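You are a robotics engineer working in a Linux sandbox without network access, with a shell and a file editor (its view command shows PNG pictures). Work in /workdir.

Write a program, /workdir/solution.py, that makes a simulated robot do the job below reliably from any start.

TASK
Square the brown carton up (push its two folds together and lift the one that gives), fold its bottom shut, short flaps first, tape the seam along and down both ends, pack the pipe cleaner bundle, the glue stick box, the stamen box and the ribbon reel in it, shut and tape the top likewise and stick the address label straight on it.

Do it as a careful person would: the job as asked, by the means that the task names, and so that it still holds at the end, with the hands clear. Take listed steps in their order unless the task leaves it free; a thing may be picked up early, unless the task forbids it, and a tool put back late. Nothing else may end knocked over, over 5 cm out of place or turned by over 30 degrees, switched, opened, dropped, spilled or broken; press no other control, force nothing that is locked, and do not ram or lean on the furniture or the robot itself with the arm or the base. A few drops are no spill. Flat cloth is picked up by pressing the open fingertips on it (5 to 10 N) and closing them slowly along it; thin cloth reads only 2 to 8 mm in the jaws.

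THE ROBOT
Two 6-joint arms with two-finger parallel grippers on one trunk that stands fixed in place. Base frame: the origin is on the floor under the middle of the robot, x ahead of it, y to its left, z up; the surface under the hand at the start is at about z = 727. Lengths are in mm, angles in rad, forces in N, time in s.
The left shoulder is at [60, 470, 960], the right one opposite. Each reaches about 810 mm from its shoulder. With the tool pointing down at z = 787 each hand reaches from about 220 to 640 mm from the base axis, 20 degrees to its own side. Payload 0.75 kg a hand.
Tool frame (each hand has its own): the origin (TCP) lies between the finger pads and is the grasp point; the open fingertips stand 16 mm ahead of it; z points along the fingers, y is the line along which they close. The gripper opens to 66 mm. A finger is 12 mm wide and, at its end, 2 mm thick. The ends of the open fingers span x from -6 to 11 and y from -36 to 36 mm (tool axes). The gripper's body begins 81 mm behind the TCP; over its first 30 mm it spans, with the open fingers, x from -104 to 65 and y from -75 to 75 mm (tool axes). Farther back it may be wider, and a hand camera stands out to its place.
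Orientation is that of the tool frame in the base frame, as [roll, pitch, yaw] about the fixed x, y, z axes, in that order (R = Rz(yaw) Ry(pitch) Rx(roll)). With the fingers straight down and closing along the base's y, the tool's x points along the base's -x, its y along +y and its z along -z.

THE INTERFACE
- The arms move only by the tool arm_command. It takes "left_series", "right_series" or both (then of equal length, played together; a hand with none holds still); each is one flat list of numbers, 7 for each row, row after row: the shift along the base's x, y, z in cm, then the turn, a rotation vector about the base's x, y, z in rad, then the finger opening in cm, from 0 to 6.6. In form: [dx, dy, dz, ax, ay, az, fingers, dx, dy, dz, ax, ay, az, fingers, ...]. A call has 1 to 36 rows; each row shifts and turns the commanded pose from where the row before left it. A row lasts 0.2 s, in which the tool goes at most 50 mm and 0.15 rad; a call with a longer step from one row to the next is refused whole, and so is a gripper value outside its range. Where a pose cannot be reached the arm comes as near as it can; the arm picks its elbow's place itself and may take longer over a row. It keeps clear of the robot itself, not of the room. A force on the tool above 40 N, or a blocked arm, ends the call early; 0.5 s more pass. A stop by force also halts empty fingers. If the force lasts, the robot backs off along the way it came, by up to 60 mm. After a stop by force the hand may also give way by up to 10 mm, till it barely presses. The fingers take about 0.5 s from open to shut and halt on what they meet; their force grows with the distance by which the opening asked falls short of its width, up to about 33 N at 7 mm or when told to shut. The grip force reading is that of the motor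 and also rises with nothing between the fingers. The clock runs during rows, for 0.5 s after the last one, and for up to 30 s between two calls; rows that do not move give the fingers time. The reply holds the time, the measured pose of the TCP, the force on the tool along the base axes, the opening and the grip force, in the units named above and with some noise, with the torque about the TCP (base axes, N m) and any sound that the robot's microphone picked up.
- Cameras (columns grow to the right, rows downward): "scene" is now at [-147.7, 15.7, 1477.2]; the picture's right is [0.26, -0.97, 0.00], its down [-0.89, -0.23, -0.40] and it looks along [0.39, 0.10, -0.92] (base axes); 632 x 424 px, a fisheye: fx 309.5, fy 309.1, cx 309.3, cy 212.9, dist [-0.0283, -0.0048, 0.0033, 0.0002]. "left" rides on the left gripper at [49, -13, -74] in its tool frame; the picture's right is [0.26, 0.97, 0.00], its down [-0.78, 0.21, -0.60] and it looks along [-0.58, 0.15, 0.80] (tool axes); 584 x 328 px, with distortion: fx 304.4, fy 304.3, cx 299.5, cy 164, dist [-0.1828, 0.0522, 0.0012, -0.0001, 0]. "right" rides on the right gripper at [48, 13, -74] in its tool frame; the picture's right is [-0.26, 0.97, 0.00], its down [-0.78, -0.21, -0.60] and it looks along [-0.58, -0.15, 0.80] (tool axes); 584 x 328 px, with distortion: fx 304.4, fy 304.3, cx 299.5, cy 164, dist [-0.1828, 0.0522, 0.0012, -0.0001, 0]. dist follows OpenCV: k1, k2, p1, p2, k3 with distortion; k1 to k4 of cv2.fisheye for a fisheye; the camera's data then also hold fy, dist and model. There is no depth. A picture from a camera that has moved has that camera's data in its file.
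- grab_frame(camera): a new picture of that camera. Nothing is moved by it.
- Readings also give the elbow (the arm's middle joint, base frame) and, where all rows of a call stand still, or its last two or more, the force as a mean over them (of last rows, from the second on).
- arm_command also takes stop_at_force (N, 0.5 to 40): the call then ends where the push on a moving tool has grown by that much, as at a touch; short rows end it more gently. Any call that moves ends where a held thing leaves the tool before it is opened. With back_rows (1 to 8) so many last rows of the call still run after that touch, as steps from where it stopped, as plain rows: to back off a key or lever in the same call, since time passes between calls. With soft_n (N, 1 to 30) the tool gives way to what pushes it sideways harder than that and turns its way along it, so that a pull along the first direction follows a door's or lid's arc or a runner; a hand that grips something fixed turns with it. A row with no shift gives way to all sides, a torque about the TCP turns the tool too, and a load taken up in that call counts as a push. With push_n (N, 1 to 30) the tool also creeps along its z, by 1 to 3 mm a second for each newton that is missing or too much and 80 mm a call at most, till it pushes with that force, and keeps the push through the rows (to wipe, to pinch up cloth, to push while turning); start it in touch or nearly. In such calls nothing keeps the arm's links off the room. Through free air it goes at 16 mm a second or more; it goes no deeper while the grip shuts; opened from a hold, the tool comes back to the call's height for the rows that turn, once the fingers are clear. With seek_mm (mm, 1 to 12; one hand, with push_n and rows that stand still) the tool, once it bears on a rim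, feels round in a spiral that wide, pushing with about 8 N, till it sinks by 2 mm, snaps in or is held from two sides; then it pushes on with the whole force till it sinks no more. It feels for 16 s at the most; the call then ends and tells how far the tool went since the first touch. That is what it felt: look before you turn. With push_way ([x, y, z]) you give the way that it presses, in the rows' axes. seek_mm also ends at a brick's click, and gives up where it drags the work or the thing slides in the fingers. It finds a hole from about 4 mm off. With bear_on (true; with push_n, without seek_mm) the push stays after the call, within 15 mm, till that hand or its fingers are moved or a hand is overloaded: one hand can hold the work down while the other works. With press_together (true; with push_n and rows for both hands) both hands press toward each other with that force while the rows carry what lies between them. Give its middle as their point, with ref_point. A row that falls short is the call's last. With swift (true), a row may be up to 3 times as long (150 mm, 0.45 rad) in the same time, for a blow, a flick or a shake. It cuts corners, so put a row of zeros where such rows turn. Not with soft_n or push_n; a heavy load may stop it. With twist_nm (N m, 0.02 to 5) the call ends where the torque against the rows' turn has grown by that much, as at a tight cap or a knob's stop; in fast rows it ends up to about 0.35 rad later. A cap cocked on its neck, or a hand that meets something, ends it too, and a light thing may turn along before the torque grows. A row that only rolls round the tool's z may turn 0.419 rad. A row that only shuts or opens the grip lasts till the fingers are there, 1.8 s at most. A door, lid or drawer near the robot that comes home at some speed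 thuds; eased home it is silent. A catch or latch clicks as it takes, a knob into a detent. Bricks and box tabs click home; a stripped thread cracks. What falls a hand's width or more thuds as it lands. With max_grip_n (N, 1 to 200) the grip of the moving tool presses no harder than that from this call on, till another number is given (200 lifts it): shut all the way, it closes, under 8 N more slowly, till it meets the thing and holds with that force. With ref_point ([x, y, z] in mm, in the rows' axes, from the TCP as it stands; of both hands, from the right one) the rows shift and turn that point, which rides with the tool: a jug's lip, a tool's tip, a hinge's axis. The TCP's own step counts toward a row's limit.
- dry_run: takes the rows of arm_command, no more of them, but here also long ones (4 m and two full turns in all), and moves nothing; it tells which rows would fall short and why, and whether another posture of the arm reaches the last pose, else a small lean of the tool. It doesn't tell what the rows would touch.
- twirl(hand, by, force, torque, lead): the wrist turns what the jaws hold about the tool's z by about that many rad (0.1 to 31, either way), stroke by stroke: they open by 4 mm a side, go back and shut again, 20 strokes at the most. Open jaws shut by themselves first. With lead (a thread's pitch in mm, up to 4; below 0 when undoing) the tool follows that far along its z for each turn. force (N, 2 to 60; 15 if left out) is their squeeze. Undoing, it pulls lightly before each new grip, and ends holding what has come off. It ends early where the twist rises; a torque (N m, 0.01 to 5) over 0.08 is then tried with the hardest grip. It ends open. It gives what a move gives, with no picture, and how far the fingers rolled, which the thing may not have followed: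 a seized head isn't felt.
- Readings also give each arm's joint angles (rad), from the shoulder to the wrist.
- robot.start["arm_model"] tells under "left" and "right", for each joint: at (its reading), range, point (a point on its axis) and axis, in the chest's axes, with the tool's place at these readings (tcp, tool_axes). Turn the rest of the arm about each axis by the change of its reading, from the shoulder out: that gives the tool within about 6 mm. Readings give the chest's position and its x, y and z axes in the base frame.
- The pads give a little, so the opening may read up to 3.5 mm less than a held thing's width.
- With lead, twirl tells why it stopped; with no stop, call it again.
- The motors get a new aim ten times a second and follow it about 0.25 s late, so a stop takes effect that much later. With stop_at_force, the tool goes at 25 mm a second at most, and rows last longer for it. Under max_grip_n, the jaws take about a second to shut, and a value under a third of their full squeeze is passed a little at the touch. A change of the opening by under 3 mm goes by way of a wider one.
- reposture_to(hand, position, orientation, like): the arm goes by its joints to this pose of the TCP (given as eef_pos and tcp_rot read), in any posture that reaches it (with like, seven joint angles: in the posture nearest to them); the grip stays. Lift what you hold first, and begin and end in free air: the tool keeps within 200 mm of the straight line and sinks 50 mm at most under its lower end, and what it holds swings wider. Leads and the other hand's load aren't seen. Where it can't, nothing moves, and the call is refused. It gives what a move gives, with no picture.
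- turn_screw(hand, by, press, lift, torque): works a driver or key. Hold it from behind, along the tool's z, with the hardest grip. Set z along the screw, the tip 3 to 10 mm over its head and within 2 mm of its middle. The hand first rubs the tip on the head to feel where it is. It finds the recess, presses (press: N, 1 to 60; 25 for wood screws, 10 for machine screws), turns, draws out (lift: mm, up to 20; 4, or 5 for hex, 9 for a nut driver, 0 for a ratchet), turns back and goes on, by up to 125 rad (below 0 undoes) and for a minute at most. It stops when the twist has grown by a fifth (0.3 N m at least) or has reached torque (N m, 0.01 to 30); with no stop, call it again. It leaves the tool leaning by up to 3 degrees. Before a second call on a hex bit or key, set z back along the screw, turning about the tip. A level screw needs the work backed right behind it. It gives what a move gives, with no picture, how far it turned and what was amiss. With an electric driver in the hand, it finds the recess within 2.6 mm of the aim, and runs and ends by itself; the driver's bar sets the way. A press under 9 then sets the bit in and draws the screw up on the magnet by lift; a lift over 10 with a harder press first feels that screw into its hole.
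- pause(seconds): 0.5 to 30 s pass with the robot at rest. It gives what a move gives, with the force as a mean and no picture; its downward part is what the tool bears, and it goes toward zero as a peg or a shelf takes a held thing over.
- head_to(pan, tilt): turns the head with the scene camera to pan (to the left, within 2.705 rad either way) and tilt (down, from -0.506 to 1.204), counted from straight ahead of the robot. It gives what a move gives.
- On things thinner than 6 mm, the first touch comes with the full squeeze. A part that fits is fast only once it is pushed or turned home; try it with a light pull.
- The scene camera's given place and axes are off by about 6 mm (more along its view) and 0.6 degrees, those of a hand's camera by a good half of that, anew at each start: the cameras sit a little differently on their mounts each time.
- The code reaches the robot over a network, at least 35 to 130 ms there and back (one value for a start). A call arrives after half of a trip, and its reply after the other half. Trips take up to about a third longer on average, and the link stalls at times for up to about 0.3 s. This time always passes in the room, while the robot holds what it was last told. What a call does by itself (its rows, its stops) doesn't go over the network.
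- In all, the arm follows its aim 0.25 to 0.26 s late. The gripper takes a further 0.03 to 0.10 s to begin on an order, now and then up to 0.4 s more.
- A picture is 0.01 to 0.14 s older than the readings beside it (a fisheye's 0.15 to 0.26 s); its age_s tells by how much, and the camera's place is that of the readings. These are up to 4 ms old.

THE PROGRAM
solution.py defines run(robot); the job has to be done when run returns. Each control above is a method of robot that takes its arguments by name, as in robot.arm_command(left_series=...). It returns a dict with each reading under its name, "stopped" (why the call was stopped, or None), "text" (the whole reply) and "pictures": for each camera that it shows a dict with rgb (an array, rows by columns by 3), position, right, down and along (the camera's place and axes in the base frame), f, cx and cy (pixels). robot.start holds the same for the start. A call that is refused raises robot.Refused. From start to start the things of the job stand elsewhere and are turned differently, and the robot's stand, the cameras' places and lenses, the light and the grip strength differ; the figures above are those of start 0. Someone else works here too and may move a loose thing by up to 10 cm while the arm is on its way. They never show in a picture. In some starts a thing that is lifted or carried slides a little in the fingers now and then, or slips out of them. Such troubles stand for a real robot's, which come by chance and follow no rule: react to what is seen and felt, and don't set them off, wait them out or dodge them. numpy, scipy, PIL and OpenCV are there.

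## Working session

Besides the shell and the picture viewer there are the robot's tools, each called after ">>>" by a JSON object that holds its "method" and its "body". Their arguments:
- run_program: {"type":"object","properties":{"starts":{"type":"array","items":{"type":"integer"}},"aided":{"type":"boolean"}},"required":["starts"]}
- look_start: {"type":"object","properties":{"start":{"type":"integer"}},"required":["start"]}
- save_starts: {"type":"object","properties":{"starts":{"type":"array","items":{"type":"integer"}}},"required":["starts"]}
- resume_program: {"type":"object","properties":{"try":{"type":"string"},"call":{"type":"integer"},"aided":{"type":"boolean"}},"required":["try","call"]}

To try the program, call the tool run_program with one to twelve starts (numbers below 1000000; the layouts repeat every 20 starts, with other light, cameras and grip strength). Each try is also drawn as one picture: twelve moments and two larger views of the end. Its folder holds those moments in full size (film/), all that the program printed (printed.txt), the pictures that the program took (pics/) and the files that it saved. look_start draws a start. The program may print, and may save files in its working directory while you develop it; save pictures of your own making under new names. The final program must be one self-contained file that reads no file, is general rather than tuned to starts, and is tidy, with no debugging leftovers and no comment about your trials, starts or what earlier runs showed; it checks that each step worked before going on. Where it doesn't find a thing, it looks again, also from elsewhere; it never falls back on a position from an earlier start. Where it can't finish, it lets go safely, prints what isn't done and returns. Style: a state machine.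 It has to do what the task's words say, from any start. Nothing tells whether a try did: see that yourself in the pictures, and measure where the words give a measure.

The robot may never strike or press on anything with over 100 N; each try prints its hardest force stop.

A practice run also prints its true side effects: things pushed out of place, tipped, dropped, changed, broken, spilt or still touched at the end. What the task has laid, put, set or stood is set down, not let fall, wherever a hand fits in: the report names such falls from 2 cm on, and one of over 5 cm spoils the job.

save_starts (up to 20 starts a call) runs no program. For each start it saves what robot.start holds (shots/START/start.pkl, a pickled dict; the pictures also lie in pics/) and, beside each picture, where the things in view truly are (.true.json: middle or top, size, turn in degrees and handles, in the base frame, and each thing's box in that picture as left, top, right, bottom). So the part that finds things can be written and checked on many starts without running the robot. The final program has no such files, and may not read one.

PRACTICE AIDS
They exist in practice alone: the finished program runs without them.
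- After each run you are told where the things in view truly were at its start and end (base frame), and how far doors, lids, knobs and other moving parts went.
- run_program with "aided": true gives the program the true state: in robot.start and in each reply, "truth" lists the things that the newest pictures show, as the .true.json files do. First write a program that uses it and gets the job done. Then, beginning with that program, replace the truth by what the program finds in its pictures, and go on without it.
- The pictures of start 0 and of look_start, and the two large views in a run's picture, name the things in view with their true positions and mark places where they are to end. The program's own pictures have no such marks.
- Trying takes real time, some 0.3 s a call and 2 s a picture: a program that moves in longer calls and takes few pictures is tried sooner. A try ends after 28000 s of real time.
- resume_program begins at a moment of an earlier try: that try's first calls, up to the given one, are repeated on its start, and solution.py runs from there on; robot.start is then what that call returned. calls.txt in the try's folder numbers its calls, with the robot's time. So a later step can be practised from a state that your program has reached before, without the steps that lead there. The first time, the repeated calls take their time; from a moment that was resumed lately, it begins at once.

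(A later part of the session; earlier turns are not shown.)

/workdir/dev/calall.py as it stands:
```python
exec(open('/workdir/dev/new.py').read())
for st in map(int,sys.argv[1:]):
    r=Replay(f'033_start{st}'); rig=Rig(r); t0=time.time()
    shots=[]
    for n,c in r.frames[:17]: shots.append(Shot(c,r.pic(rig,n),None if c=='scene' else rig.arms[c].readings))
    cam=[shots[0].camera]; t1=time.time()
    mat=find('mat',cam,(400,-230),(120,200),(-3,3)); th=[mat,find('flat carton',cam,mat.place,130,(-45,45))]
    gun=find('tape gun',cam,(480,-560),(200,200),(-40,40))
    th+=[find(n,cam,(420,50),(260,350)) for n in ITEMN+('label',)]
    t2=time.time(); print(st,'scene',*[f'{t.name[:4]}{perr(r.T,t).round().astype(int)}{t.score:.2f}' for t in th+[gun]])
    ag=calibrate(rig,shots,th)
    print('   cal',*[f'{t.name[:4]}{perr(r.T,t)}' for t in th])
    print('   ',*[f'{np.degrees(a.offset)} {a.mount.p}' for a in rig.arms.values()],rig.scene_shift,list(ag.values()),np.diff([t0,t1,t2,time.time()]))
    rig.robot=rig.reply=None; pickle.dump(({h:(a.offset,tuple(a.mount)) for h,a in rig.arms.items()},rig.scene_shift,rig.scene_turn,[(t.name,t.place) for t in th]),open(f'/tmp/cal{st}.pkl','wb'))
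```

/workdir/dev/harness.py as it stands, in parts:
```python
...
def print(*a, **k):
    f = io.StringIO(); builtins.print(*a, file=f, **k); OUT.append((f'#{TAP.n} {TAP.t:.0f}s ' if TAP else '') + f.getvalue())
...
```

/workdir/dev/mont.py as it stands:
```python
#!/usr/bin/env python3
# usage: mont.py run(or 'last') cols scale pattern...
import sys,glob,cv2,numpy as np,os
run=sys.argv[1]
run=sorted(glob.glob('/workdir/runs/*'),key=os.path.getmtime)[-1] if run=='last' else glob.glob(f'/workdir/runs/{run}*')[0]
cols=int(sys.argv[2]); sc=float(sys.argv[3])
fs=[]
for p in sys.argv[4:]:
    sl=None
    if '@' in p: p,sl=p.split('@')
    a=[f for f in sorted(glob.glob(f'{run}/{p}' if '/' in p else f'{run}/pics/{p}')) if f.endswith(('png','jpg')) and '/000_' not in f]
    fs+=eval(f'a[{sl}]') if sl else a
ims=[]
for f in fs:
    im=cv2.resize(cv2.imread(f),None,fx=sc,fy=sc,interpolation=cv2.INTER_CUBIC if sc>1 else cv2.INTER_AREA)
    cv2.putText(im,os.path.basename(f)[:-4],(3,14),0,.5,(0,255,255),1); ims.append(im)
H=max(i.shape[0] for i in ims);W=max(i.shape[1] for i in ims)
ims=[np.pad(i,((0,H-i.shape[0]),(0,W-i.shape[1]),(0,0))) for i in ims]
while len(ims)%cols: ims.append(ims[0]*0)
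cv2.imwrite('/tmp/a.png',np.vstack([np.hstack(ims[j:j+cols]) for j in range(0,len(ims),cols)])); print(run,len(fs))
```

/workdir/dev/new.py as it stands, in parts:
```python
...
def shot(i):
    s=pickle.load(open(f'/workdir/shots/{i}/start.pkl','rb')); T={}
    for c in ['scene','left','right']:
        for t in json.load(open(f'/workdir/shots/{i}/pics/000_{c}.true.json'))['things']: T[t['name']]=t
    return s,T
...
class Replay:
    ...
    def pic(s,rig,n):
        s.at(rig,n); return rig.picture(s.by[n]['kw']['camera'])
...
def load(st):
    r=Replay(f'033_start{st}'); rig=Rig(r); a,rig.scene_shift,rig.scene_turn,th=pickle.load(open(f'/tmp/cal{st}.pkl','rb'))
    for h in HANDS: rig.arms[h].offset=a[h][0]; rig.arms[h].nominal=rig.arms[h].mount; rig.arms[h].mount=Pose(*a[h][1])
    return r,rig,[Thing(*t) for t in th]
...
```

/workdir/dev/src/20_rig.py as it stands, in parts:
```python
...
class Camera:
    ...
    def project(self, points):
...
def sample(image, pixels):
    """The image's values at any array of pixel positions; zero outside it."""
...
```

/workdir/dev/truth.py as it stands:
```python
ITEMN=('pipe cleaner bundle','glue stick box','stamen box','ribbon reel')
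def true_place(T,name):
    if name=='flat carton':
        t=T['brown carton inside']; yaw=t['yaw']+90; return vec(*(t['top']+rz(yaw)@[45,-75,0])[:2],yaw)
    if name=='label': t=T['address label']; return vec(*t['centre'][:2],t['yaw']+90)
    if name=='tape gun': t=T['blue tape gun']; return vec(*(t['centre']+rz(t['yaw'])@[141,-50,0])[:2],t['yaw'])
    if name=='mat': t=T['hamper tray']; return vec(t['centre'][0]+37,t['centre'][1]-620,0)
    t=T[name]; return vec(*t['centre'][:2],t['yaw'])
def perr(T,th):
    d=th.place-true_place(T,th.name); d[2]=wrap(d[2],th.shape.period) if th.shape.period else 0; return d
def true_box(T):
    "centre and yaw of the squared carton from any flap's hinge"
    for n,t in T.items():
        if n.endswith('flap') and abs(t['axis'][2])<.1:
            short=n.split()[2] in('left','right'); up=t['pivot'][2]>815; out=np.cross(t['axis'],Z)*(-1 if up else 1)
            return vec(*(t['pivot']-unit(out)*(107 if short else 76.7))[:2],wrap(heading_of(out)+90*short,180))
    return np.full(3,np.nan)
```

```bash
cd /workdir/dev; for f in ok_tape.py ok_turn.py ok_label.py lib.py; do echo "#### $f"; cat $f; done; ls /workdir/runs; ls /workdir
```

```text
#### ok_tape.py
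def main(b):
    W=A(382.5,-152,853); H=43; M=rz(H); refit(b); b.sync('right'); b.grip={'left':66,'right':0}
    c=W+Z*52.8
    g=lambda y,z,psi:gunp(c+M@A(0,y,z),gunR(H,psi))
    RL=M@aim(-90,55,0); hold=lambda y,z:at(c+M@A(0,y,z),RL,TIP,66)
    b.goal['left']=hold(60,4)[:2]; b.cmd=CMD; b.push['left']=-12*Z
    def st(F=None,**k):
        b.move(quiet=True,**k,**({} if F is None else {'push':{'right':M@F}})); o,G=true_gun(b); print(b.n,'F',b.F('right')@M,'roller',(o-c)@M,'tilt',(tr(b.last,'blue tape gun')or{}).get('tilt'))
        return (o-c)@M
    st(right=g(-135,-52,0))
    st(4*Y,right=g(-121,-52,0),step=4,hold=2)
    st(4*Y,right=g(-121,-8,0),step=6)
    st(2*Y,right=g(-121,2,0),step=3,rows=3)
    st(right=[g(-118,18,0),g(-95,18,0)],step=4)
    st(right=g(-92,12.5,0),step=3)
    st(2*Y-8*Z,right=g(-90,12.5,0),rows=4)
    if st(right=g(-60,12.5,5),step=6)[1]<-100: return
    st(right=g(0,12.5,10),step=8); b.pic('left')
    R2=aim(-100,35,-90); side=lambda z:at(c+M@A(55,20,z),R2,TIP,0)
    b.move(left=hold(60,40),push={'left':0*Z},step=12,quiet=True)
    b.move(left=at(c+M@A(70,70,50),RL,TIP,0),quiet=True); b.jmove(left=side(40),quiet=True); b.move(left=side(2),step=8,push={'left':-12*Z}); b.carton()
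    st(right=g(50,12.5,25),step=8)
    st(right=g(98,12.5,40),step=8)
    st(1*Y,right=g(105,12.5,45),rows=4)
    st(right=[g(124,12.5,50),g(124,-8,55)],step=4)
    st(-4*Y,right=g(121,-10,55),rows=4)
    st(-4*Y,right=g(121,-52,55),step=5); b.carton()
    for psi in(35,20):
        st(-3*Y,right=g(121+(35-psi)*.4,-52,psi),step=6)
    st(-2*Y,right=g(127,-70,20),step=6)
    st(0*Y,right=g(150,-70,20),step=6)
    st(right=[g(160,-40,10),g(160,60,0),g(-130,80,0)],step=20); b.carton(); b.pic('scene')
#### ok_turn.py
def main(b):
    holding(b); b.cmd=CMD; b.grip={'left':0,'right':0}; b.push['left']=-12*Z
    G=rz(9.4); o=A(609.3,-537.3,754)
    b.move(left=(b.goal['left'][0]+Z*60,None,66),push={'left':0*Z},quiet=True)
    b.jmove(right=gunp(o+Z*80,G@ry(45)),quiet=True); b.move(right=gunp(o+Z*45,G),step=15,quiet=True); gun(b)
    b.load['right']=(2*Z,b.load['right'][1]); b.move(right=gunp(o,G),step=5); gun(b)
    b.move(right=gunp(o,G,50),hold=3,quiet=True); b.load['right']=(0*Z,0*Z); b.soft['right'][:]=1; b.tip['right']=A(*TIP)
    b.move(right=gunp(o+Z*130,G,50),quiet=True); print(tr(b.last,'blue tape gun'))
    def both(c,gap,yw,pitch=50,phi=0,dz=0):
        M=rz(yw)@ry(phi)
        return dict(left=at(c+M@A(0,108.8+6*math.sin(math.radians(abs(pitch)))+gap,dz),M@aim(-90,pitch,0),TIP,66),right=at(c+M@A(0,-108.8-6*math.sin(math.radians(abs(pitch)))-gap,dz),M@aim(90,pitch,0),TIP,66))
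    def seq(L): return {h:[d[h] for d in L] for h in HANDS}
    c=A(383,-154,853); W=A(385,-150,853)
    b.move(right=(b.goal['right'][0]+Z*150,None,66),quiet=True)
    b.jmove(**both(c+Z*110,50,43),quiet=True); b.move(**both(c,30,43),quiet=True); b.move(**both(c,-2,43),step=8,quiet=True)
    b.move(**seq([both(c+(W-c)*k,-2,43*(1-k),50-30*k*k,0,-8*k) for k in np.linspace(0,1,9)[1:]]),step=10,quiet=True); b.carton()
    b.move(**both(W,-1,0,20,0,-8),push={'left':-4*Y,'right':4*Y},rows=4); b.carton()
    b.move(**both(W+Z*45,-1,0,20,0,-8),step=12,quiet=True); b.carton()
    for ks in((15,30,45,60,75,90),(105,120,135,150,165,180)):
        b.move(**seq([both(W+Z*45,-1,0,20*math.cos(math.radians(p))**3,p,-8) for p in ks])); b.carton()
    U=A(385,-150,780)
    b.move(**both(U+Z*20,-1,0,-20,180,-8),step=15,quiet=True); b.move(**both(U,-1,0,-20,180,-8),step=5); b.carton()
    b.move(**both(U,-1,0,-20,180,-8),push={h:0*Y for h in HANDS},rows=4,quiet=True)
    b.move(**seq([both(U,30,0,-20,180,-8),both(U+Z*200,60,0,-20,180,-8)]),step=20,quiet=True); b.carton(); b.pic('scene')
    def lf(h,a,r=55,o=4):
        s=-1 if h=='left' else 1; t=math.radians(a)
        return at(U+A(s*(76.7+r*math.sin(t)-o*math.cos(t)),-s*25,51+r*math.cos(t)+o*math.sin(t)),(aim(-100,45,-90) if s<0 else aim(80,45,90)),TIP,0)
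    b.jmove(**{h:lf(h,-10,110) for h in HANDS},quiet=True)
    b.move(**{h:lf(h,-15,60) for h in HANDS},step=12,quiet=True)
    for a in((0,20,40),(60,80),(100,),(115,)):
        t=math.radians(a[-1]); b.move(**{h:[lf(h,x) for x in a] for h in HANDS},step=8,push={h:4*A(s*math.cos(t),0,-math.sin(t)) for h,s in(('left',-1),('right',1))}); b.carton()
    b.pic('scene')
    b.move(**{h:[lf(h,x) for x in(90,70,50,30,10)]+[lf(h,0,130)] for h in HANDS},step=12,push={h:0*Z for h in HANDS},quiet=True); b.carton(); b.pic('scene')
#### ok_label.py
def main(b):
    def lab():
        t=tr(b.last,'address label'); print('    label',t and {k:v for k,v in t.items() if k in('centre','yaw','tilt','foot_top_z')})
    R=aim(0,14,-90); p=lambda x,z,g:at(A(x,145,z),R,TIP,g)
    b.move(left=(b.goal['left'][0]+A(-60,150,20),None,30),quiet=True)
    b.jmove(left=p(480,850,30),quiet=True); b.move(left=p(495,803,30),free=True,quiet=True); b.pic('left')
    b.move(left=p(523,800,30),step=6); b.pic('left')
    b.move(left=p(523,800,0),hold=4); lab()
    for x,z in((510,801),(480,803),(440,806),(420,900)):
        b.move(left=p(x,z,0),step=6 if z<850 else 20); lab()
    b.pic('left'); b.pic('scene')
    c=A(383,-154,905.8); M=rz(43); RL=M@aim(-90,16,-90); q=lambda y,z,g:at(c+M@A(-38,y,z),RL,TIP,g)
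    RR=M@aim(60,50,0); r=lambda y,z,x=-38,g=0:at(c+M@A(x,y,z),RR,TIP,g)
    b.move(left=p(400,990,0),right=(A(412,-537,1020),None,66),quiet=True)
    b.jmove(left=q(40,60,0),right=r(-50,60,g=66),quiet=True); lab(); b.pic('right')
    for y,z in((42,25),(42,12),(42,4)):
        b.move(left=q(y,z,0),step=5); lab()
    b.pic('right')
    b.move(right=r(-15,25),quiet=True); b.move(right=r(-15,4),step=5,push={'right':-6*Z},hold=2); lab()
    b.move(left=q(42,9,10),hold=3); lab()
    b.move(left=q(80,9,10),step=5); lab(); b.pic('scene')
    b.move(left=q(150,60,66),right=r(-50,60,g=66),push={'right':0*Z}); lab(); b.pic('right'); b.pic('scene')
#### lib.py
import numpy as np, cv2, math, time, pickle
from scipy.spatial.transform import Rotation as Rot
np.set_printoptions(precision=1, suppress=True, linewidth=200)
OUT=[]
import builtins,io
def print(*a,**k):
    f=io.StringIO(); builtins.print(*a,file=f,**k); OUT.append(f.getvalue())
A=lambda *v: np.array(v,float)
X,Y,Z=np.eye(3)
def unit(v):
    v=np.asarray(v,float); return v/np.linalg.norm(v)
def frame(z,y):
    z=unit(z); y=np.asarray(y,float); y=unit(y-z*(y@z)); return np.column_stack([np.cross(y,z),y,z])
def rot(ax,a): return Rot.from_rotvec(unit(ax)*math.radians(a)).as_matrix()
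def rz(a): return rot(Z,a)
def ry(a): return rot(Y,a)
def rx(a): return rot(X,a)
DOWN=frame([0,0,-1],[0,1,0])
def aim(head,pitch,roll=0):
    "tool points to heading head, pitch below level; roll 0: camera underneath"
    return rz(head)@ry(pitch-90)@DOWN@rz(roll)
LIM=np.array([[-3.054,3.054],[-1.815,1.2217],[0.035,3.106],[-3.054,3.054],[-1.8326,2.199],[-3.054,3.054]])
SH={'left':np.array([60,470,960.]),'right':np.array([60,-470,960.])}
SG={'left':np.array([-1,1,1,-1,1,-1]),'right':np.ones(6)}
T0=np.array([[0,0,1],[0,1,0],[-1,0,0.]])
L1,L2,L3,OFF=305.94,300.,199.8,0.1963
def E(ax,a):
    c,s=math.cos(a),math.sin(a)
    return np.array([[1,0,0],[0,c,-s],[0,s,c]] if ax=='x' else [[c,0,s],[0,1,0],[-s,0,c]] if ax=='y' else [[c,-s,0],[s,c,0],[0,0,1]])
def chain(h,q):
    q=np.array(q)*SG[h]; ax=[];pt=[]
    R=E('z',q[0]); ax+=[Z,R[:,1],R[:,1]]; el=SH[h]+R@E('y',q[1]+OFF)@[0,0,L1]; pt+=[SH[h],SH[h],el]
    R=R@E('y',q[1]+q[2]-np.pi/2); w=el+R[:,0]*L2; ax+=[R[:,0]]; R=R@E('x',q[3]); ax+=[R[:,1]]; R=R@E('y',q[4]); ax+=[R[:,0]]; pt+=[w,w,w]
    R=R@E('x',q[5])@T0
    return np.array(ax)*SG[h][:,None],np.array(pt),el,w,R
def fk(h,q,full=False):
    q=np.array(q)*SG[h]
    R=E('z',q[0]); el=SH[h]+R@E('y',q[1]+OFF)@[0,0,L1]
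    R=R@E('y',q[1]+q[2]-np.pi/2); w=el+R[:,0]*L2
    R=R@E('x',q[3])@E('y',q[4])@E('x',q[5])@T0
    if full: return el,w,w+R[:,2]*L3,R
    return w+R[:,2]*L3,R
def ik_all(h,p,R):
    w=np.asarray(p)-R[:,2]*L3-SH[h]; d=np.linalg.norm(w)
    if d>L1+L2-1: return []
    q0=math.atan2(w[1],w[0]); th=math.atan2(math.hypot(w[0],w[1]),w[2])
    a=math.acos(np.clip((L1*L1+d*d-L2*L2)/(2*L1*d),-1,1)); e=math.acos(np.clip((L1*L1+L2*L2-d*d)/(2*L1*L2),-1,1))
    q1=th-a-OFF; q2=np.pi-e+OFF
    M=(E('z',q0)@E('y',q1+q2-np.pi/2)).T@R@T0.T
    out=[]
    for s in(1,-1):
        q4=s*math.acos(np.clip(M[0,0],-1,1))
        out.append(np.array([q0,q1,q2,math.atan2(s*M[1,0],-s*M[2,0]),q4,math.atan2(s*M[0,1],s*M[0,2])])*SG[h])
    return out
def margin(q): return min((q-LIM[:,0]).min(),(LIM[:,1]-q).min())
def q6(j): return np.delete(np.array(j),2)
def tr(r,name): 
    a=[t for t in r['truth'] if t['name']==name]
    return a[0] if a else None
HANDS=('left','right')
def ortho(M):
    u,_,v=np.linalg.svd(M); return u@v
CAM={'left':(A(49,-13,-74.),ortho(np.array([[0.26, 0.97, 0.00],[-0.78, 0.21, -0.60],[-0.58, 0.15, 0.80]]).T)),'right':(A(48,13,-74.),ortho(np.array([[-0.26, 0.97, 0.00],[-0.78, -0.21, -0.60],[-0.58, -0.15, 0.80]]).T))}
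def levers(h,q):
    ax,pt,el,w,R=chain(h,q); V=np.array([(el-SH[h])/L1,(w-el)/L2,R[:,2],R[:,0]])
    return np.outer(ax[:,1],V[:,0])-np.outer(ax[:,0],V[:,1])
SAG=np.array([[0,0,0,0],[11.6,13,.6,0],[0,6,2,0],[0,0,8,0],[0,0,6.5,0],[0,0,0,-3.]])/1000
def servo(h,q):
    g=(levers(h,q)*SAG).sum(1); return g,A(2.5,3.7,6,3,4.3,2.7)/1000+abs(g)*A(0,.52,.2,.2,0,.3)
def rv(R): return Rot.from_matrix(R).as_rotvec()
def rm(v): return Rot.from_rotvec(v).as_matrix()
def ik(h,p,R,near):
    c=ik_all(h,p,R)
    if not c: raise RuntimeError(f'{h} out of reach {p}')
    return min(c,key=lambda x:abs(x-near).max())
KP=A(43,265,227,78,37,10.4)
def yield_(h,q,F,pt=A(0,0,16)):
    ax,o,el,w,R=chain(h,q); p=w+R@(pt+[0,0,L3]); return np.cross(ax,p-o)@F/1000/KP
QOFF={'left':np.radians([.5,-.6,.9,.33,-2.1,-5.3]),'right':np.radians([.25,-.6,.8,.25,-1.5,1.5])}
class B:
    def __init__(s,robot):
        s.r=robot; s.last=robot.start; s.log=[]; s.n=0; s.off=dict(QOFF)
        if 'left_eef_pos' not in s.last: s.last=robot.pause(seconds=0.5)
        s.push={h:np.zeros(3) for h in HANDS}; s.soft={h:np.ones(6) for h in HANDS}; s.tip={h:A(0,0,16) for h in HANDS}; s.load={h:(0*Z,0*Z) for h in HANDS}; s.cmd={}; s.goal={}; s.dir={}; s.grip={}
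        for h in HANDS:
            s.sync(h); s.grip[h]=(s.last[h+'_grip_width'] if s.last[h+'_gripper_force']<3 else 0)
    def sync(s,h):
        q=s.q(h); s.dir.setdefault(h,np.zeros(6)); g,f=servo(h,q); s.cmd[h]=fk(h,q-g+f*s.dir[h]+yield_(h,q,*s.load[h])); s.goal[h]=s.pose(h); s.push[h]=np.zeros(3)
    def pose(s,h): return fk(h,s.q(h)+s.off[h])
    def q(s,h): return ik(h,np.array(s.last[h+'_eef_pos']),Rot.from_euler('xyz',s.last[h+'_tcp_rot']).as_matrix(),q6(s.last[h+'_joint angles'])) if 0 else q6(s.last[h+'_joint angles'])
    def F(s,h): return np.array(s.last[h+'_contact_force'])
    def move(s,step=35,ang=0.11,hold=0,quiet=False,free=False,push={},rows=1,**kw):
        T={h:kw.pop(h) for h in HANDS if h in kw}
        T={h:(w if isinstance(w,list) else [w]) for h,w in T.items()}
        m=max(len(w) for w in T.values()); cur=dict(s.goal); q={h:ik(h,*cur[h],s.q(h)) for h in T}; st={h:[] for h in T}; dr=dict(s.dir); gr=dict(s.grip)
        for k in range(m):
            n=rows; seg={}
            for h,w in T.items():
                p,R,g=w[min(k,len(w)-1)]; p0,R0=cur[h]
                p=p0 if p is None else np.array(p,float); R=R0 if R is None else R
                if g is not None: gr[h]=g
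                seg[h]=(p-p0,rv(R@R0.T),p0,R0); cur[h]=(p,R)
                n=max(n,math.ceil(np.linalg.norm(seg[h][0])/step),math.ceil(np.linalg.norm(seg[h][1])/ang))
            for h,(d,v,p0,R0) in seg.items():
                for i in range(1,n+1):
                    P=(p0+d*i/n,rm(v*i/n)@R0); c=ik(h,*P,q[h])
                    if margin(c-s.off[h])<0.03 or abs(c-q[h]).max()>1.2: raise RuntimeError(f'{h} limit at {P[0]} {np.degrees(c)} from {np.degrees(q[h])}')
                    dr[h]=np.clip(dr[h]+(c-q[h])/.004,-1,1); q[h]=c; g,f=servo(h,c)
                    F=s.push[h]+(push.get(h,s.push[h])-s.push[h])*(k+i/n)/m
                    st[h].append((P,fk(h,c-s.off[h]-g+.85*f*dr[h]+s.soft[h]*(yield_(h,c,F,s.tip[h])+yield_(h,c,*s.load[h]))),dr[h],gr[h]))
        s.push.update(push)
        for h in T: st[h]+=[st[h][-1]]*hold
        N=len(st[h])
        for i in range(0,N,36):
            a={}
            for h in T:
                p,R=s.cmd[h]; rows=[]
                for P,(p1,R1),d,g in st[h][i:i+36]:
                    dp=p1-p; v=rv(R1@R.T); dp*=min(1,49/(np.linalg.norm(dp)+1e-9)); v*=min(1,.148/(np.linalg.norm(v)+1e-9)); p=p+dp; R=rm(v)@R
                    rows+=[*(dp/10),*v,min(g/10,6.6)]
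                s.cmd[h]=(p,R); s.goal[h]=P; s.dir[h]=d; s.grip[h]=g; a[h+'_series']=[float(x) for x in rows]
            s.last=s.r.arm_command(**a,**kw); s.n+=1
            extra=[l for l in s.last['text'].split('\n') if not l.startswith(('t:','left_','right_','chest','head','left joints','right joints','stops so far'))]
            if extra: print('   TEXT',extra)
            if s.last['stopped']: break
        for h in T:
            p,R=s.pose(h); e=p-s.goal[h][0]; v=rv(R@s.goal[h][1].T)
            if not quiet: print(f"#{s.n} {s.last['t']:.0f}s",h[0],p,'e',e,np.degrees(v),'F',s.F(h).round().astype(int),'w',s.last[h+'_grip_width'])
            if s.last['stopped'] or 'push_n' in kw or 'soft_n' in kw: s.sync(h)
            elif free: s.cmd[h]=(s.cmd[h][0]+.7*e,rm(.7*v)@s.cmd[h][1])
        return s.last
    def jmove(s,**kw):
        T={h:kw.pop(h) for h in HANDS if h in kw}; q0={h:ik(h,*s.goal[h],s.q(h)) for h in T}
        q1={h:(ik_all(h,T[h][0],T[h][1])[0] if len(T[h])==3 else T[h][0]) for h in T}; n=max(1,*[math.ceil(abs(q1[h]-q0[h]).max()/0.1) for h in T])
        return s.move(**{h:[(*fk(h,q0[h]+(q1[h]-q0[h])*i/n),T[h][-1]) for i in range(1,n+1)] for h in T},step=45,ang=.135,**{'free':True,**kw})
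    def pic(s,c):
        r=s.r.grab_frame(camera=c); s.n+=1; s.truth=r.get('truth',[])
        P=r['pictures'][c]
        s.log.append(dict(n=s.n,cam=c,pic=P,truth=s.truth,cmd=dict(s.cmd),read={k:v for k,v in s.last.items() if k not in('pictures','truth','text')}))
        return P
    def save(s): pickle.dump(s.log,open('log.pkl','wb'))
    def carton(s,T=None):
        T=s.last.get('truth',[]) if T is None else T
        o=[]
        for t in T:
            n=t['name']
            if n=='brown carton': o.insert(0,f"C{t['centre']} yaw {t['yaw']} tilt {t['tilt']}")
            elif n.startswith('brown carton') and 'now' in t: o.append(''.join(w[0] for w in n.split()[2:])+(f"={t['now']:.0f}" if 'flap' in n else f"={t['now']}"))
        print('    ',' '.join(o[:1]+sorted(x for x in o[1:] if not x.endswith(('f=0','f=-0')))))
    def head(s,pan,tilt):
        s.last=s.r.head_to(pan=pan,tilt=tilt); s.n+=1
def at(p,R,pt,g=None): return (np.array(p,float)-R@np.array(pt,float),R,g)
def run(robot):
    b=B(robot)
    try: main(b)
    except Exception:
        import traceback; print(traceback.format_exc()[-900:])
    finally:
        b.save(); open('out.txt','w').write(''.join(OUT))
TIP=(0,0,16)
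def ang(b):
    return np.median([t['now'] if 'back' not in t['name'] else 180-t['now'] for t in b.last['truth'] if t['name'].endswith('wall')])
GRASP=[A(-192,32.3,-7),aim(0,50,180)]
def gunp(o,G,g=0):
    return (o+G@GRASP[0],G@GRASP[1],g)
def holding(b,w=5):
    b.soft['right'][5]=2.3
    b.tip['right']=-GRASP[0]@GRASP[1]; b.load['right']=(w*Z,(A(-117,42,0)-GRASP[0])@GRASP[1])
def gunR(head,psi):
    "psi>0: handle leans toward the travel"
    return rz(head)@rx(-psi)@np.column_stack([-Z,-Y,-X])
def gun(b):
    t=tr(b.last,'blue tape gun')
    if t:
        p,R=b.pose('right'); G=R@GRASP[1].T; o=p-G@GRASP[0]; print('    roller',o,'slip',(t['centre']-o)@G-[-141,50,0],(t['handles'][0]-o)@G-[-234,32.3,0] if 'handles' in t else '','tilt',t['tilt'])
def others(b):
    for t in b.last['truth']:
        if 'tape' in t['name'] and 'gun' not in t['name']: print('    ',t)
def true_gun(b):
    t=tr(b.last,'blue tape gun'); p,R=b.pose('right'); G=R@GRASP[1].T
    if not t or 'MOCK' in globals(): return p-G@GRASP[0],G
    c,h=np.array(t['centre']),np.array(t['handles'][0]); v=np.cross(G@unit([93,17.7,0]),unit(c-h)); G=rm(v)@G
    return (c+h)/2-G@A(-187.5,41.15,0),G
def refit(b):
    o,G=true_gun(b); p,R=b.pose('right'); GRASP[:]=[(p-o)@G,G.T@R]; holding(b)
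002_start0
003_start0
004_start12
005_start16
006_start16
007_start16
007_start36
008_start16
009_start16
010_start16
011_start16
012_start16
013_start16
014_start16
015_start16
016_start16
017_start16
018_start16
019_start16
020_start16
021_start16
022_start16
023_start16
024_start16
025_start16
026_start16
027_start16
028_start16
029_start16
030_start16
031_start16
032_start16
033_start0
033_start1
033_start13
033_start14
033_start2
033_start4
033_start5
033_start7
033_start8
033_start9
dev
pics
runs
shots
solution.py
start0
```

```bash
cd /workdir/dev; cat > lay.py <<'E'
exec(open('/workdir/dev/new.py').read())
for i in range(20):
    s,T=shot(i); o=[]
    for n in ('mat','flat carton')+ITEMN+('label','tape gun'):
        try: o.append(n.split()[0][:4]+str(true_place(T,n).round().astype(int).tolist()).replace(' ',''))
        except KeyError: o.append(n[:4]+'?')
    print(i,*o)
s,T=shot(0)
for n,t in T.items():
    if 'carton' not in n: print(n,t.get('centre',t.get('top')),t.get('size'),t.get('yaw'))
E
python3 lay.py; python3 mont.py 033_start1 1 1.6 '*scene*@-1:' 
```

```text
0 mat? flat[337,-290,-33] pipe[330,-2,11] glue[234,61,0] stam[258,133,-83] ribb[342,101,-41] labe[465,23,-6] tape?
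1 mat? flat[482,-345,-20] pipe[333,-119,82] glue[422,11,-7] stam[305,27,-109] ribb[455,-67,-19] labe[559,26,22] tape?
2 mat? flat[380,-284,-26] pipe[299,-30,-2] glue[226,39,4] stam[236,-129,90] ribb[265,121,-143] labe[478,71,11] tape?
3 mat? flat[448,-272,-4] pipe[411,34,-2] glue[355,89,0] stam[351,151,-8] ribb[456,103,170] labe[557,93,-2] tape?
4 mat[453,-130,0] flat[452,-176,17] pipe[432,141,11] glue[475,232,160] stam[318,282,150] ribb[311,202,91] labe[590,221,3] tape?
5 mat[403,-280,0] flat[470,-308,-6] pipe[311,-17,3] glue[344,49,3] stam[272,124,80] ribb[424,126,148] labe[553,54,2] tape?
6 mat? flat[439,-323,-6] pipe[337,-72,-166] glue[398,50,-78] stam[310,91,-92] ribb[302,16,155] labe[468,52,0] tape?
7 mat? flat[405,-377,12] pipe[313,-68,-3] glue[304,-11,-1] stam[291,66,-165] ribb[386,75,41] labe[513,-22,3] tape?
8 mat? flat[459,-176,24] pipe[423,69,-170] glue[407,143,-10] stam[332,241,152] ribb[498,227,-73] labe[583,149,15] tape?
9 mat? flat[333,-280,0] pipe[343,-56,-169] glue[298,42,-136] stam[233,132,-86] ribb[333,132,-90] labe[456,45,0] tape?
10 mat[403,-280,0] flat[466,-277,-7] pipe[334,-23,5] glue[326,56,-25] stam[293,146,-111] ribb[385,138,-90] labe[456,47,-1] tape?
11 mat[453,-130,0] flat[450,-159,22] pipe[367,139,1] glue[387,199,-2] stam[298,289,-7] ribb[407,283,26] labe[481,233,-3] tape?
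12 mat? flat[373,-274,-1] pipe[393,-8,-36] glue[321,139,-9] stam[427,111,-167] ribb[577,37,5] labe[518,145,-3] tape[669,-576,13]
13 mat[453,-280,0] flat[498,-280,-5] pipe[369,-24,1] glue[402,51,-4] stam[321,143,-81] ribb[500,61,-168] labe[610,63,-26] tape?
14 mat? flat[337,-333,-10] pipe[394,-78,-151] glue[341,17,-175] stam[272,90,11] ribb[442,15,-94] labe[554,23,-24] tape?
15 mat? flat[382,-274,11] pipe[287,31,-5] glue[394,100,8] stam[279,183,-82] ribb[289,109,-78] labe[530,61,1] tape?
16 mat? flat[433,-180,0] pipe[383,82,0] glue[363,155,-2] stam[376,247,-163] ribb[488,140,92] labe[556,145,0] tape?
17 mat[453,-330,0] flat[433,-330,0] pipe[428,-82,-10] glue[363,5,-2] stam[349,73,-169] ribb[466,69,-58] labe[556,-5,0] tape?
18 mat? flat[372,-348,-12] pipe[363,-79,21] glue[383,15,10] stam[243,-32,-81] ribb[396,88,-88] labe[501,-27,-11] tape?
19 mat? flat[382,-205,4] pipe[417,28,-179] glue[286,120,20] stam[396,109,124] ribb[460,222,-100] labe[557,117,8] tape?
pipe cleaner bundle [330.0, -2.0, 737.0] [138.0, 37.0, 25.0] 11.0
glue stick box [234.0, 61.0, 734.0] [105.0, 34.0, 18.0] 0.0
stamen box [258.0, 133.0, 739.0] [48.0, 48.0, 28.0] -83.0
ribbon reel [342.0, 101.0, 737.0] [50.0, 50.0, 25.0] -41.0
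address label [465.0, 23.0, 800.0] [62.0, 90.0, 0.0] -96.0
label feeder [503.0, 19.0, 762.0] [120.0, 118.0, 75.0] -96.0
/workdir/runs/033_start1 1
```

View /tmp/a.png

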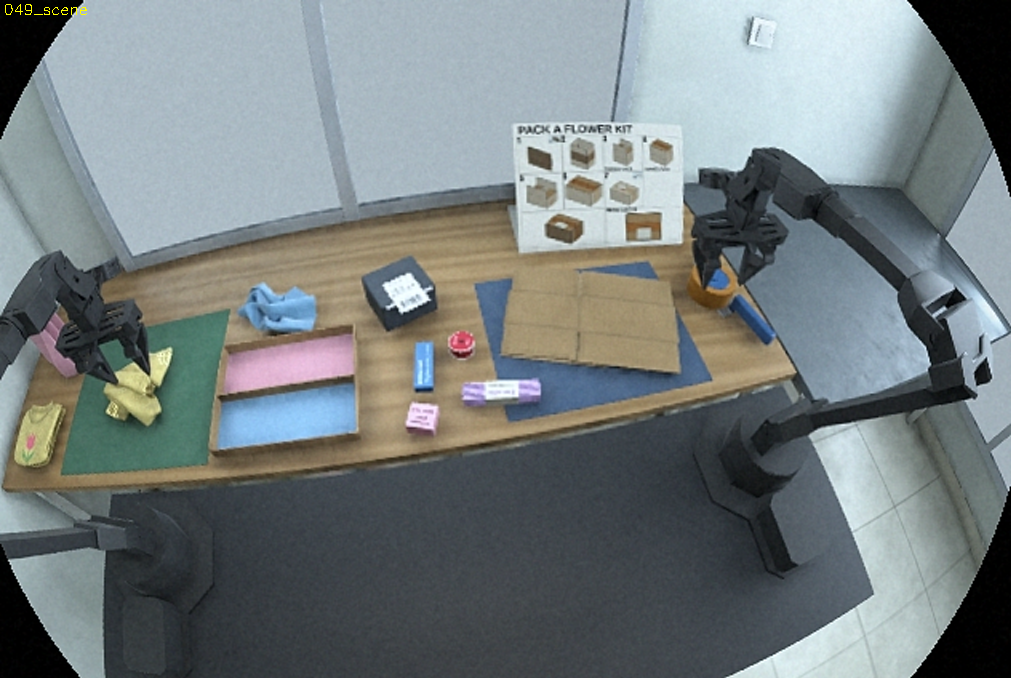

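```bash
cd /workdir/dev; (python3 calall.py 0 1 2 4 5 > /tmp/c1.txt & python3 calall.py 7 8 9 13 14 > /tmp/c2.txt; wait); cat /tmp/c1.txt /tmp/c2.txt | cut -c1-230
cat > plat.py <<'E'
exec(open('/workdir/dev/new.py').read())
for st in (0,2,9,14):
    r,rig,th=load(st); cams=[r.pic(rig,n) for n,c in r.frames]
    xs=np.arange(120,230,2.); zs=np.arange(720,850,2.); ys=np.arange(-300,300,10.)
    G=np.stack(np.meshgrid(xs,ys,zs,indexing='ij'),-1); S=0
    for c in cams:
        dark=np.float32([e[0]=='dark' for e in PALETTE])[c.classes]; one=np.ones_like(dark)
        a=c.project(G-3*X-Z); b=c.project(G+3*X+Z); ok=sample(one,a)*sample(one,b)*(((G-c.p)@c.R[:,2])>40)
        S=S+((sample(dark,a)-sample(dark,b))*ok).sum(1)
    i,j=np.unravel_index(S.argmax(),S.shape); print(st,xs[i],zs[j],S.max())
E
python3 plat.py
```

```text
0 scene mat[-14   8   0]0.11 flat[-11  11   0]0.56 pipe[-13   5   0]0.96 glue[-10   6   0]0.31 stam[-10   5   1]0.61 ribb[-11   6   0]0.96 labe[-13   7   0]0.86 tape[-12  17   0]0.73
   cal mat[-0.3 -0.6 -0. ] flat[ 0.7 -0.7  0.6] pipe[-0.9 -1.1 -0.2] glue[ 0.  -0.4 -0.1] stam[ 0.3 -1.   0.3] ribb[-0.2  0.1  0. ] labe[ 0.4 -0.1 -0.5]
    [ 0.4  0.2 -0.2 -1.1 -0.   0.4] [ 49.2 -13.8 -74.5] [ 0.8  0.1 -0.1 -2.5 -0.2  0.8] [ 50.6  14.8 -70.8] [ 1.  -1.5  6.7] [297, 1296, 983] [1.5 1.3 3.6]
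1 scene mat[ 4 -3  0]0.29 flat[ 8 -1  2]0.62 pipe[ 6 -3  0]0.84 glue[ 5 -1 -1]0.86 stam[5 0 1]0.71 ribb[7 0 0]0.96 labe[ 6 -2 -1]0.52 tape[4 2 2]0.52
   cal mat[-0.9  3.2  0.3] flat[-0.9  3.9  0.7] pipe[-2.6  2.3 -0.1] glue[-3.5  2.7 -0.1] stam[-3.   2.3  0.7] ribb[-3.   3.7  0. ] labe[-3.7  3.1 -0.3]
    [-1.2 -0.6  0.8  2.3  1.4  2.6] [ 53.2 -15.7 -81.1] [ 0.4 -0.1  0.1  0.  -0.  -0. ] [ 53.   12.7 -73.3] [-2.8  1.8 -3.7] [359, 1329, 1182] [1.1 1.9 3.4]
2 scene mat[-9  3  0]0.09 flat[-8  2  0]0.60 pipe[-9  2  0]0.82 glue[ 10  39 -62]-0.12 stam[-6  1 -1]0.43 ribb[-7  2  0]0.71 labe[-7  2  0]0.74 tape[-11   6   0]0.80
   cal mat[-2.2  0.6  0.1] flat[-2.4  0.3  0.1] pipe[-2.7 -0.   0.1] glue[ 10.2  32.3 -62.1] stam[-2.7 -0.3 -0.5] ribb[-3.2  1.4  0. ] labe[-3.   0.4 -0.5]
    [-0.1 -0.4  0.7  0.1  0.4 -1.3] [ 51.  -12.4 -77.6] [ 0.4  0.  -0.1 -0.7  0.7 -1.7] [ 46.3  12.3 -70.3] [0.5 0.8 0.4] [235, 1167, 881] [1.2 1.4 4.8]
4 scene mat[ 7 13  1]0.38 flat[ 9 13  1]0.68 pipe[ 5 14  1]0.93 glue[14 20  9]0.19 stam[ 4 14  0]1.00 ribb[ 2 12  0]0.98 labe[ 7 17  1]0.25 tape[ 9 12  0]0.87
   cal mat[1.9 1.8 0.5] flat[2.2 1.5 0.8] pipe[-0.2  1.5  0.6] glue[0.  2.5 1. ] stam[-0.8  3.9  0.7] ribb[0.2 1.6 0. ] labe[1.1 3.2 1.5]
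    [-1.4 -0.2 -0.2  2.9  1.5  0.4] [ 46.  -10.7 -76.9] [ 1.4 -0.1  0.3 -2.6 -1.9  1. ] [ 44.9  13.4 -67.6] [ 1.3 -2.8 -1.6] [372, 749, 697] [1.4 0.9 2.8]
5 scene mat[11 10  0]0.24 flat[13 12  1]0.47 pipe[10 10  0]1.00 glue[11  9  0]0.68 stam[11 10 -1]0.99 ribb[12 11  0]0.96 labe[12 10 -1]0.61 tape[ 7 12 -1]0.74
   cal mat[ 0.3 -1.9  0. ] flat[-1.7 -2.3 -0.6] pipe[-0.2 -2.2 -0.3] glue[-0.3 -2.8  0. ] stam[-0.7 -1.9 -1.2] ribb[ 1.  -0.9  0. ] labe[ 0.2 -3.4 -0.9]
    [-1.3 -0.4 -0.1  4.3  0.4 -2.9] [ 45.  -11.7 -68.3] [ 0.7  0.   0.2 -2.3 -0.6 -1.6] [ 48.7  14.7 -72.7] [-4.9 -3.6  2.1] [268, 986, 768] [1.1 1.  2.2]
7 scene mat[5 2 1]0.15 flat[6 2 1]0.67 pipe[0 2 0]0.88 glue[11  2  0]0.51 stam[2 1 1]0.62 ribb[2 5 0]0.84 labe[0 3 0]0.60 tape[8 1 1]0.49
   cal mat[-5.8 -0.8  0. ] flat[-6.9 -1.3 -0.3] pipe[-5.8 -1.3 -0.4] glue[-5.2 -1.   0.4] stam[-4.4 -1.5  0.1] ribb[-5.1  0.5  0. ] labe[-6.  -1.2 -0.3]
    [ 0.1 -0.   0.2 -0.1  0.9  2.1] [ 50.8 -12.1 -73.4] [ 0.1 -0.3  0.3 -0.4  1.5 -2.9] [ 49.4  11.7 -72.5] [-4.4 -1.4  1.2] [342, 1522, 1141] [1.3 1.1 3.5]
8 scene mat[10  8  1]0.40 flat[13  9  1]0.79 pipe[8 9 1]0.94 glue[16 13  0]0.24 stam[ 5 10  2]1.00 ribb[16 14  0]0.23 labe[ 9 12  1]0.29 tape[15  6  0]0.83
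   cal mat[-2.7 -0.8 -0.1] flat[-2.2 -2.  -0. ] pipe[-1.2 -1.3 -0.4] glue[-1.6 -1.  -0.5] stam[-1.9  0.7  1.5] ribb[ 0.8 -0.8  0. ] labe[-2.5 -1.1  0.2]
    [-0.2  0.  -0.   1.   0.2  0.9] [ 48.9 -14.8 -73.9] [ 0.4  0.4 -0.6 -1.6  1.8 -4.1] [ 45.   12.5 -68.2] [-1.7 -1.7 -1.3] [343, 938, 847] [1.1 1.1 2.4]
9 scene mat[ 7 -2  0]0.15 flat[ 7 -3  0]0.57 pipe[5 2 0]0.80 glue[ 8  3 -2]0.61 stam[3 7 0]0.48 ribb[ 9 11  0]0.62 labe[7 5 0]0.44 tape[ 5 -6  0]0.84
   cal mat[1.5 1.1 0.1] flat[2.  0.4 0.2] pipe[ 1.5  1.4 -0.3] glue[1.3 1.6 0.3] stam[0.5 1.6 0.7] ribb[0.7 3.  0. ] labe[ 1.   1.8 -0.1]
    [ 1.   0.1 -0.1 -3.2 -0.3 -0.1] [ 49.5 -14.3 -74.8] [ 1.1  0.1 -0.1 -2.3 -0.7 -4.1] [ 51.3  14.3 -74.8] [ 2.3 -0.9 -9.7] [308, 1251, 1024] [1.2 1.1 3.6]
13 scene mat[-9  2 -1]0.12 flat[-6  2  1]0.69 pipe[-8  2  0]0.96 glue[ 5  2 -1]0.61 stam[-5  3  0]1.00 ribb[-3  0  0]0.88 labe[-8 -1  0]0.35 tape[-16   4   0]0.47
   cal mat[ 2.1 -1.4 -0.1] flat[ 2.  -1.8 -0.2] pipe[ 1.9 -1.6  0.1] glue[ 2.4 -1.5  0.5] stam[ 2.1 -1.6  0. ] ribb[ 3.8 -0.8  0. ] labe[ 1.7 -2.3 -0.7]
    [-0.9 -0.1 -0.1  2.5 -0.   3.1] [ 46.9 -13.1 -76.5] [ 0.6  0.4 -0.6 -2.3  0.2 -2.5] [ 46.2  14.4 -76.1] [ 4.1 -1.5 -0.9] [338, 1016, 912] [1.2 1.3 3.6]
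14 scene mat[ 3 -4  0]0.29 flat[ 1 -3  0]0.58 pipe[ 3 -4 -1]0.88 glue[ 9 -2 -1]0.49 stam[ 1 -2 -1]0.80 ribb[ 8 -5  0]0.66 labe[ 2 -2  1]0.66 tape[ 0 -8  0]0.53
   cal mat[-1.7  2.4 -0.1] flat[-2.3  3.  -0. ] pipe[-0.9  1.5  0.6] glue[-1.2  1.1 -0.1] stam[-0.1  1.1 -0.6] ribb[-0.5  0.2  0. ] labe[-1.4  1.7  0.3]
    [ 0.1  0.3 -0.6 -0.7  1.4  1.7] [ 48.6 -15.9 -76.4] [-1.4 -0.3  0.1  5.   0.1  2.4] [ 46.2  11.6 -66.2] [ 1.7  0.5 -3.8] [333, 1362, 1105] [1.  1.2 3.5]
0 176.0 772.0 216.39249
2 184.0 810.0 197.57452
9 176.0 770.0 216.42676
14 176.0 770.0 184.48633
```

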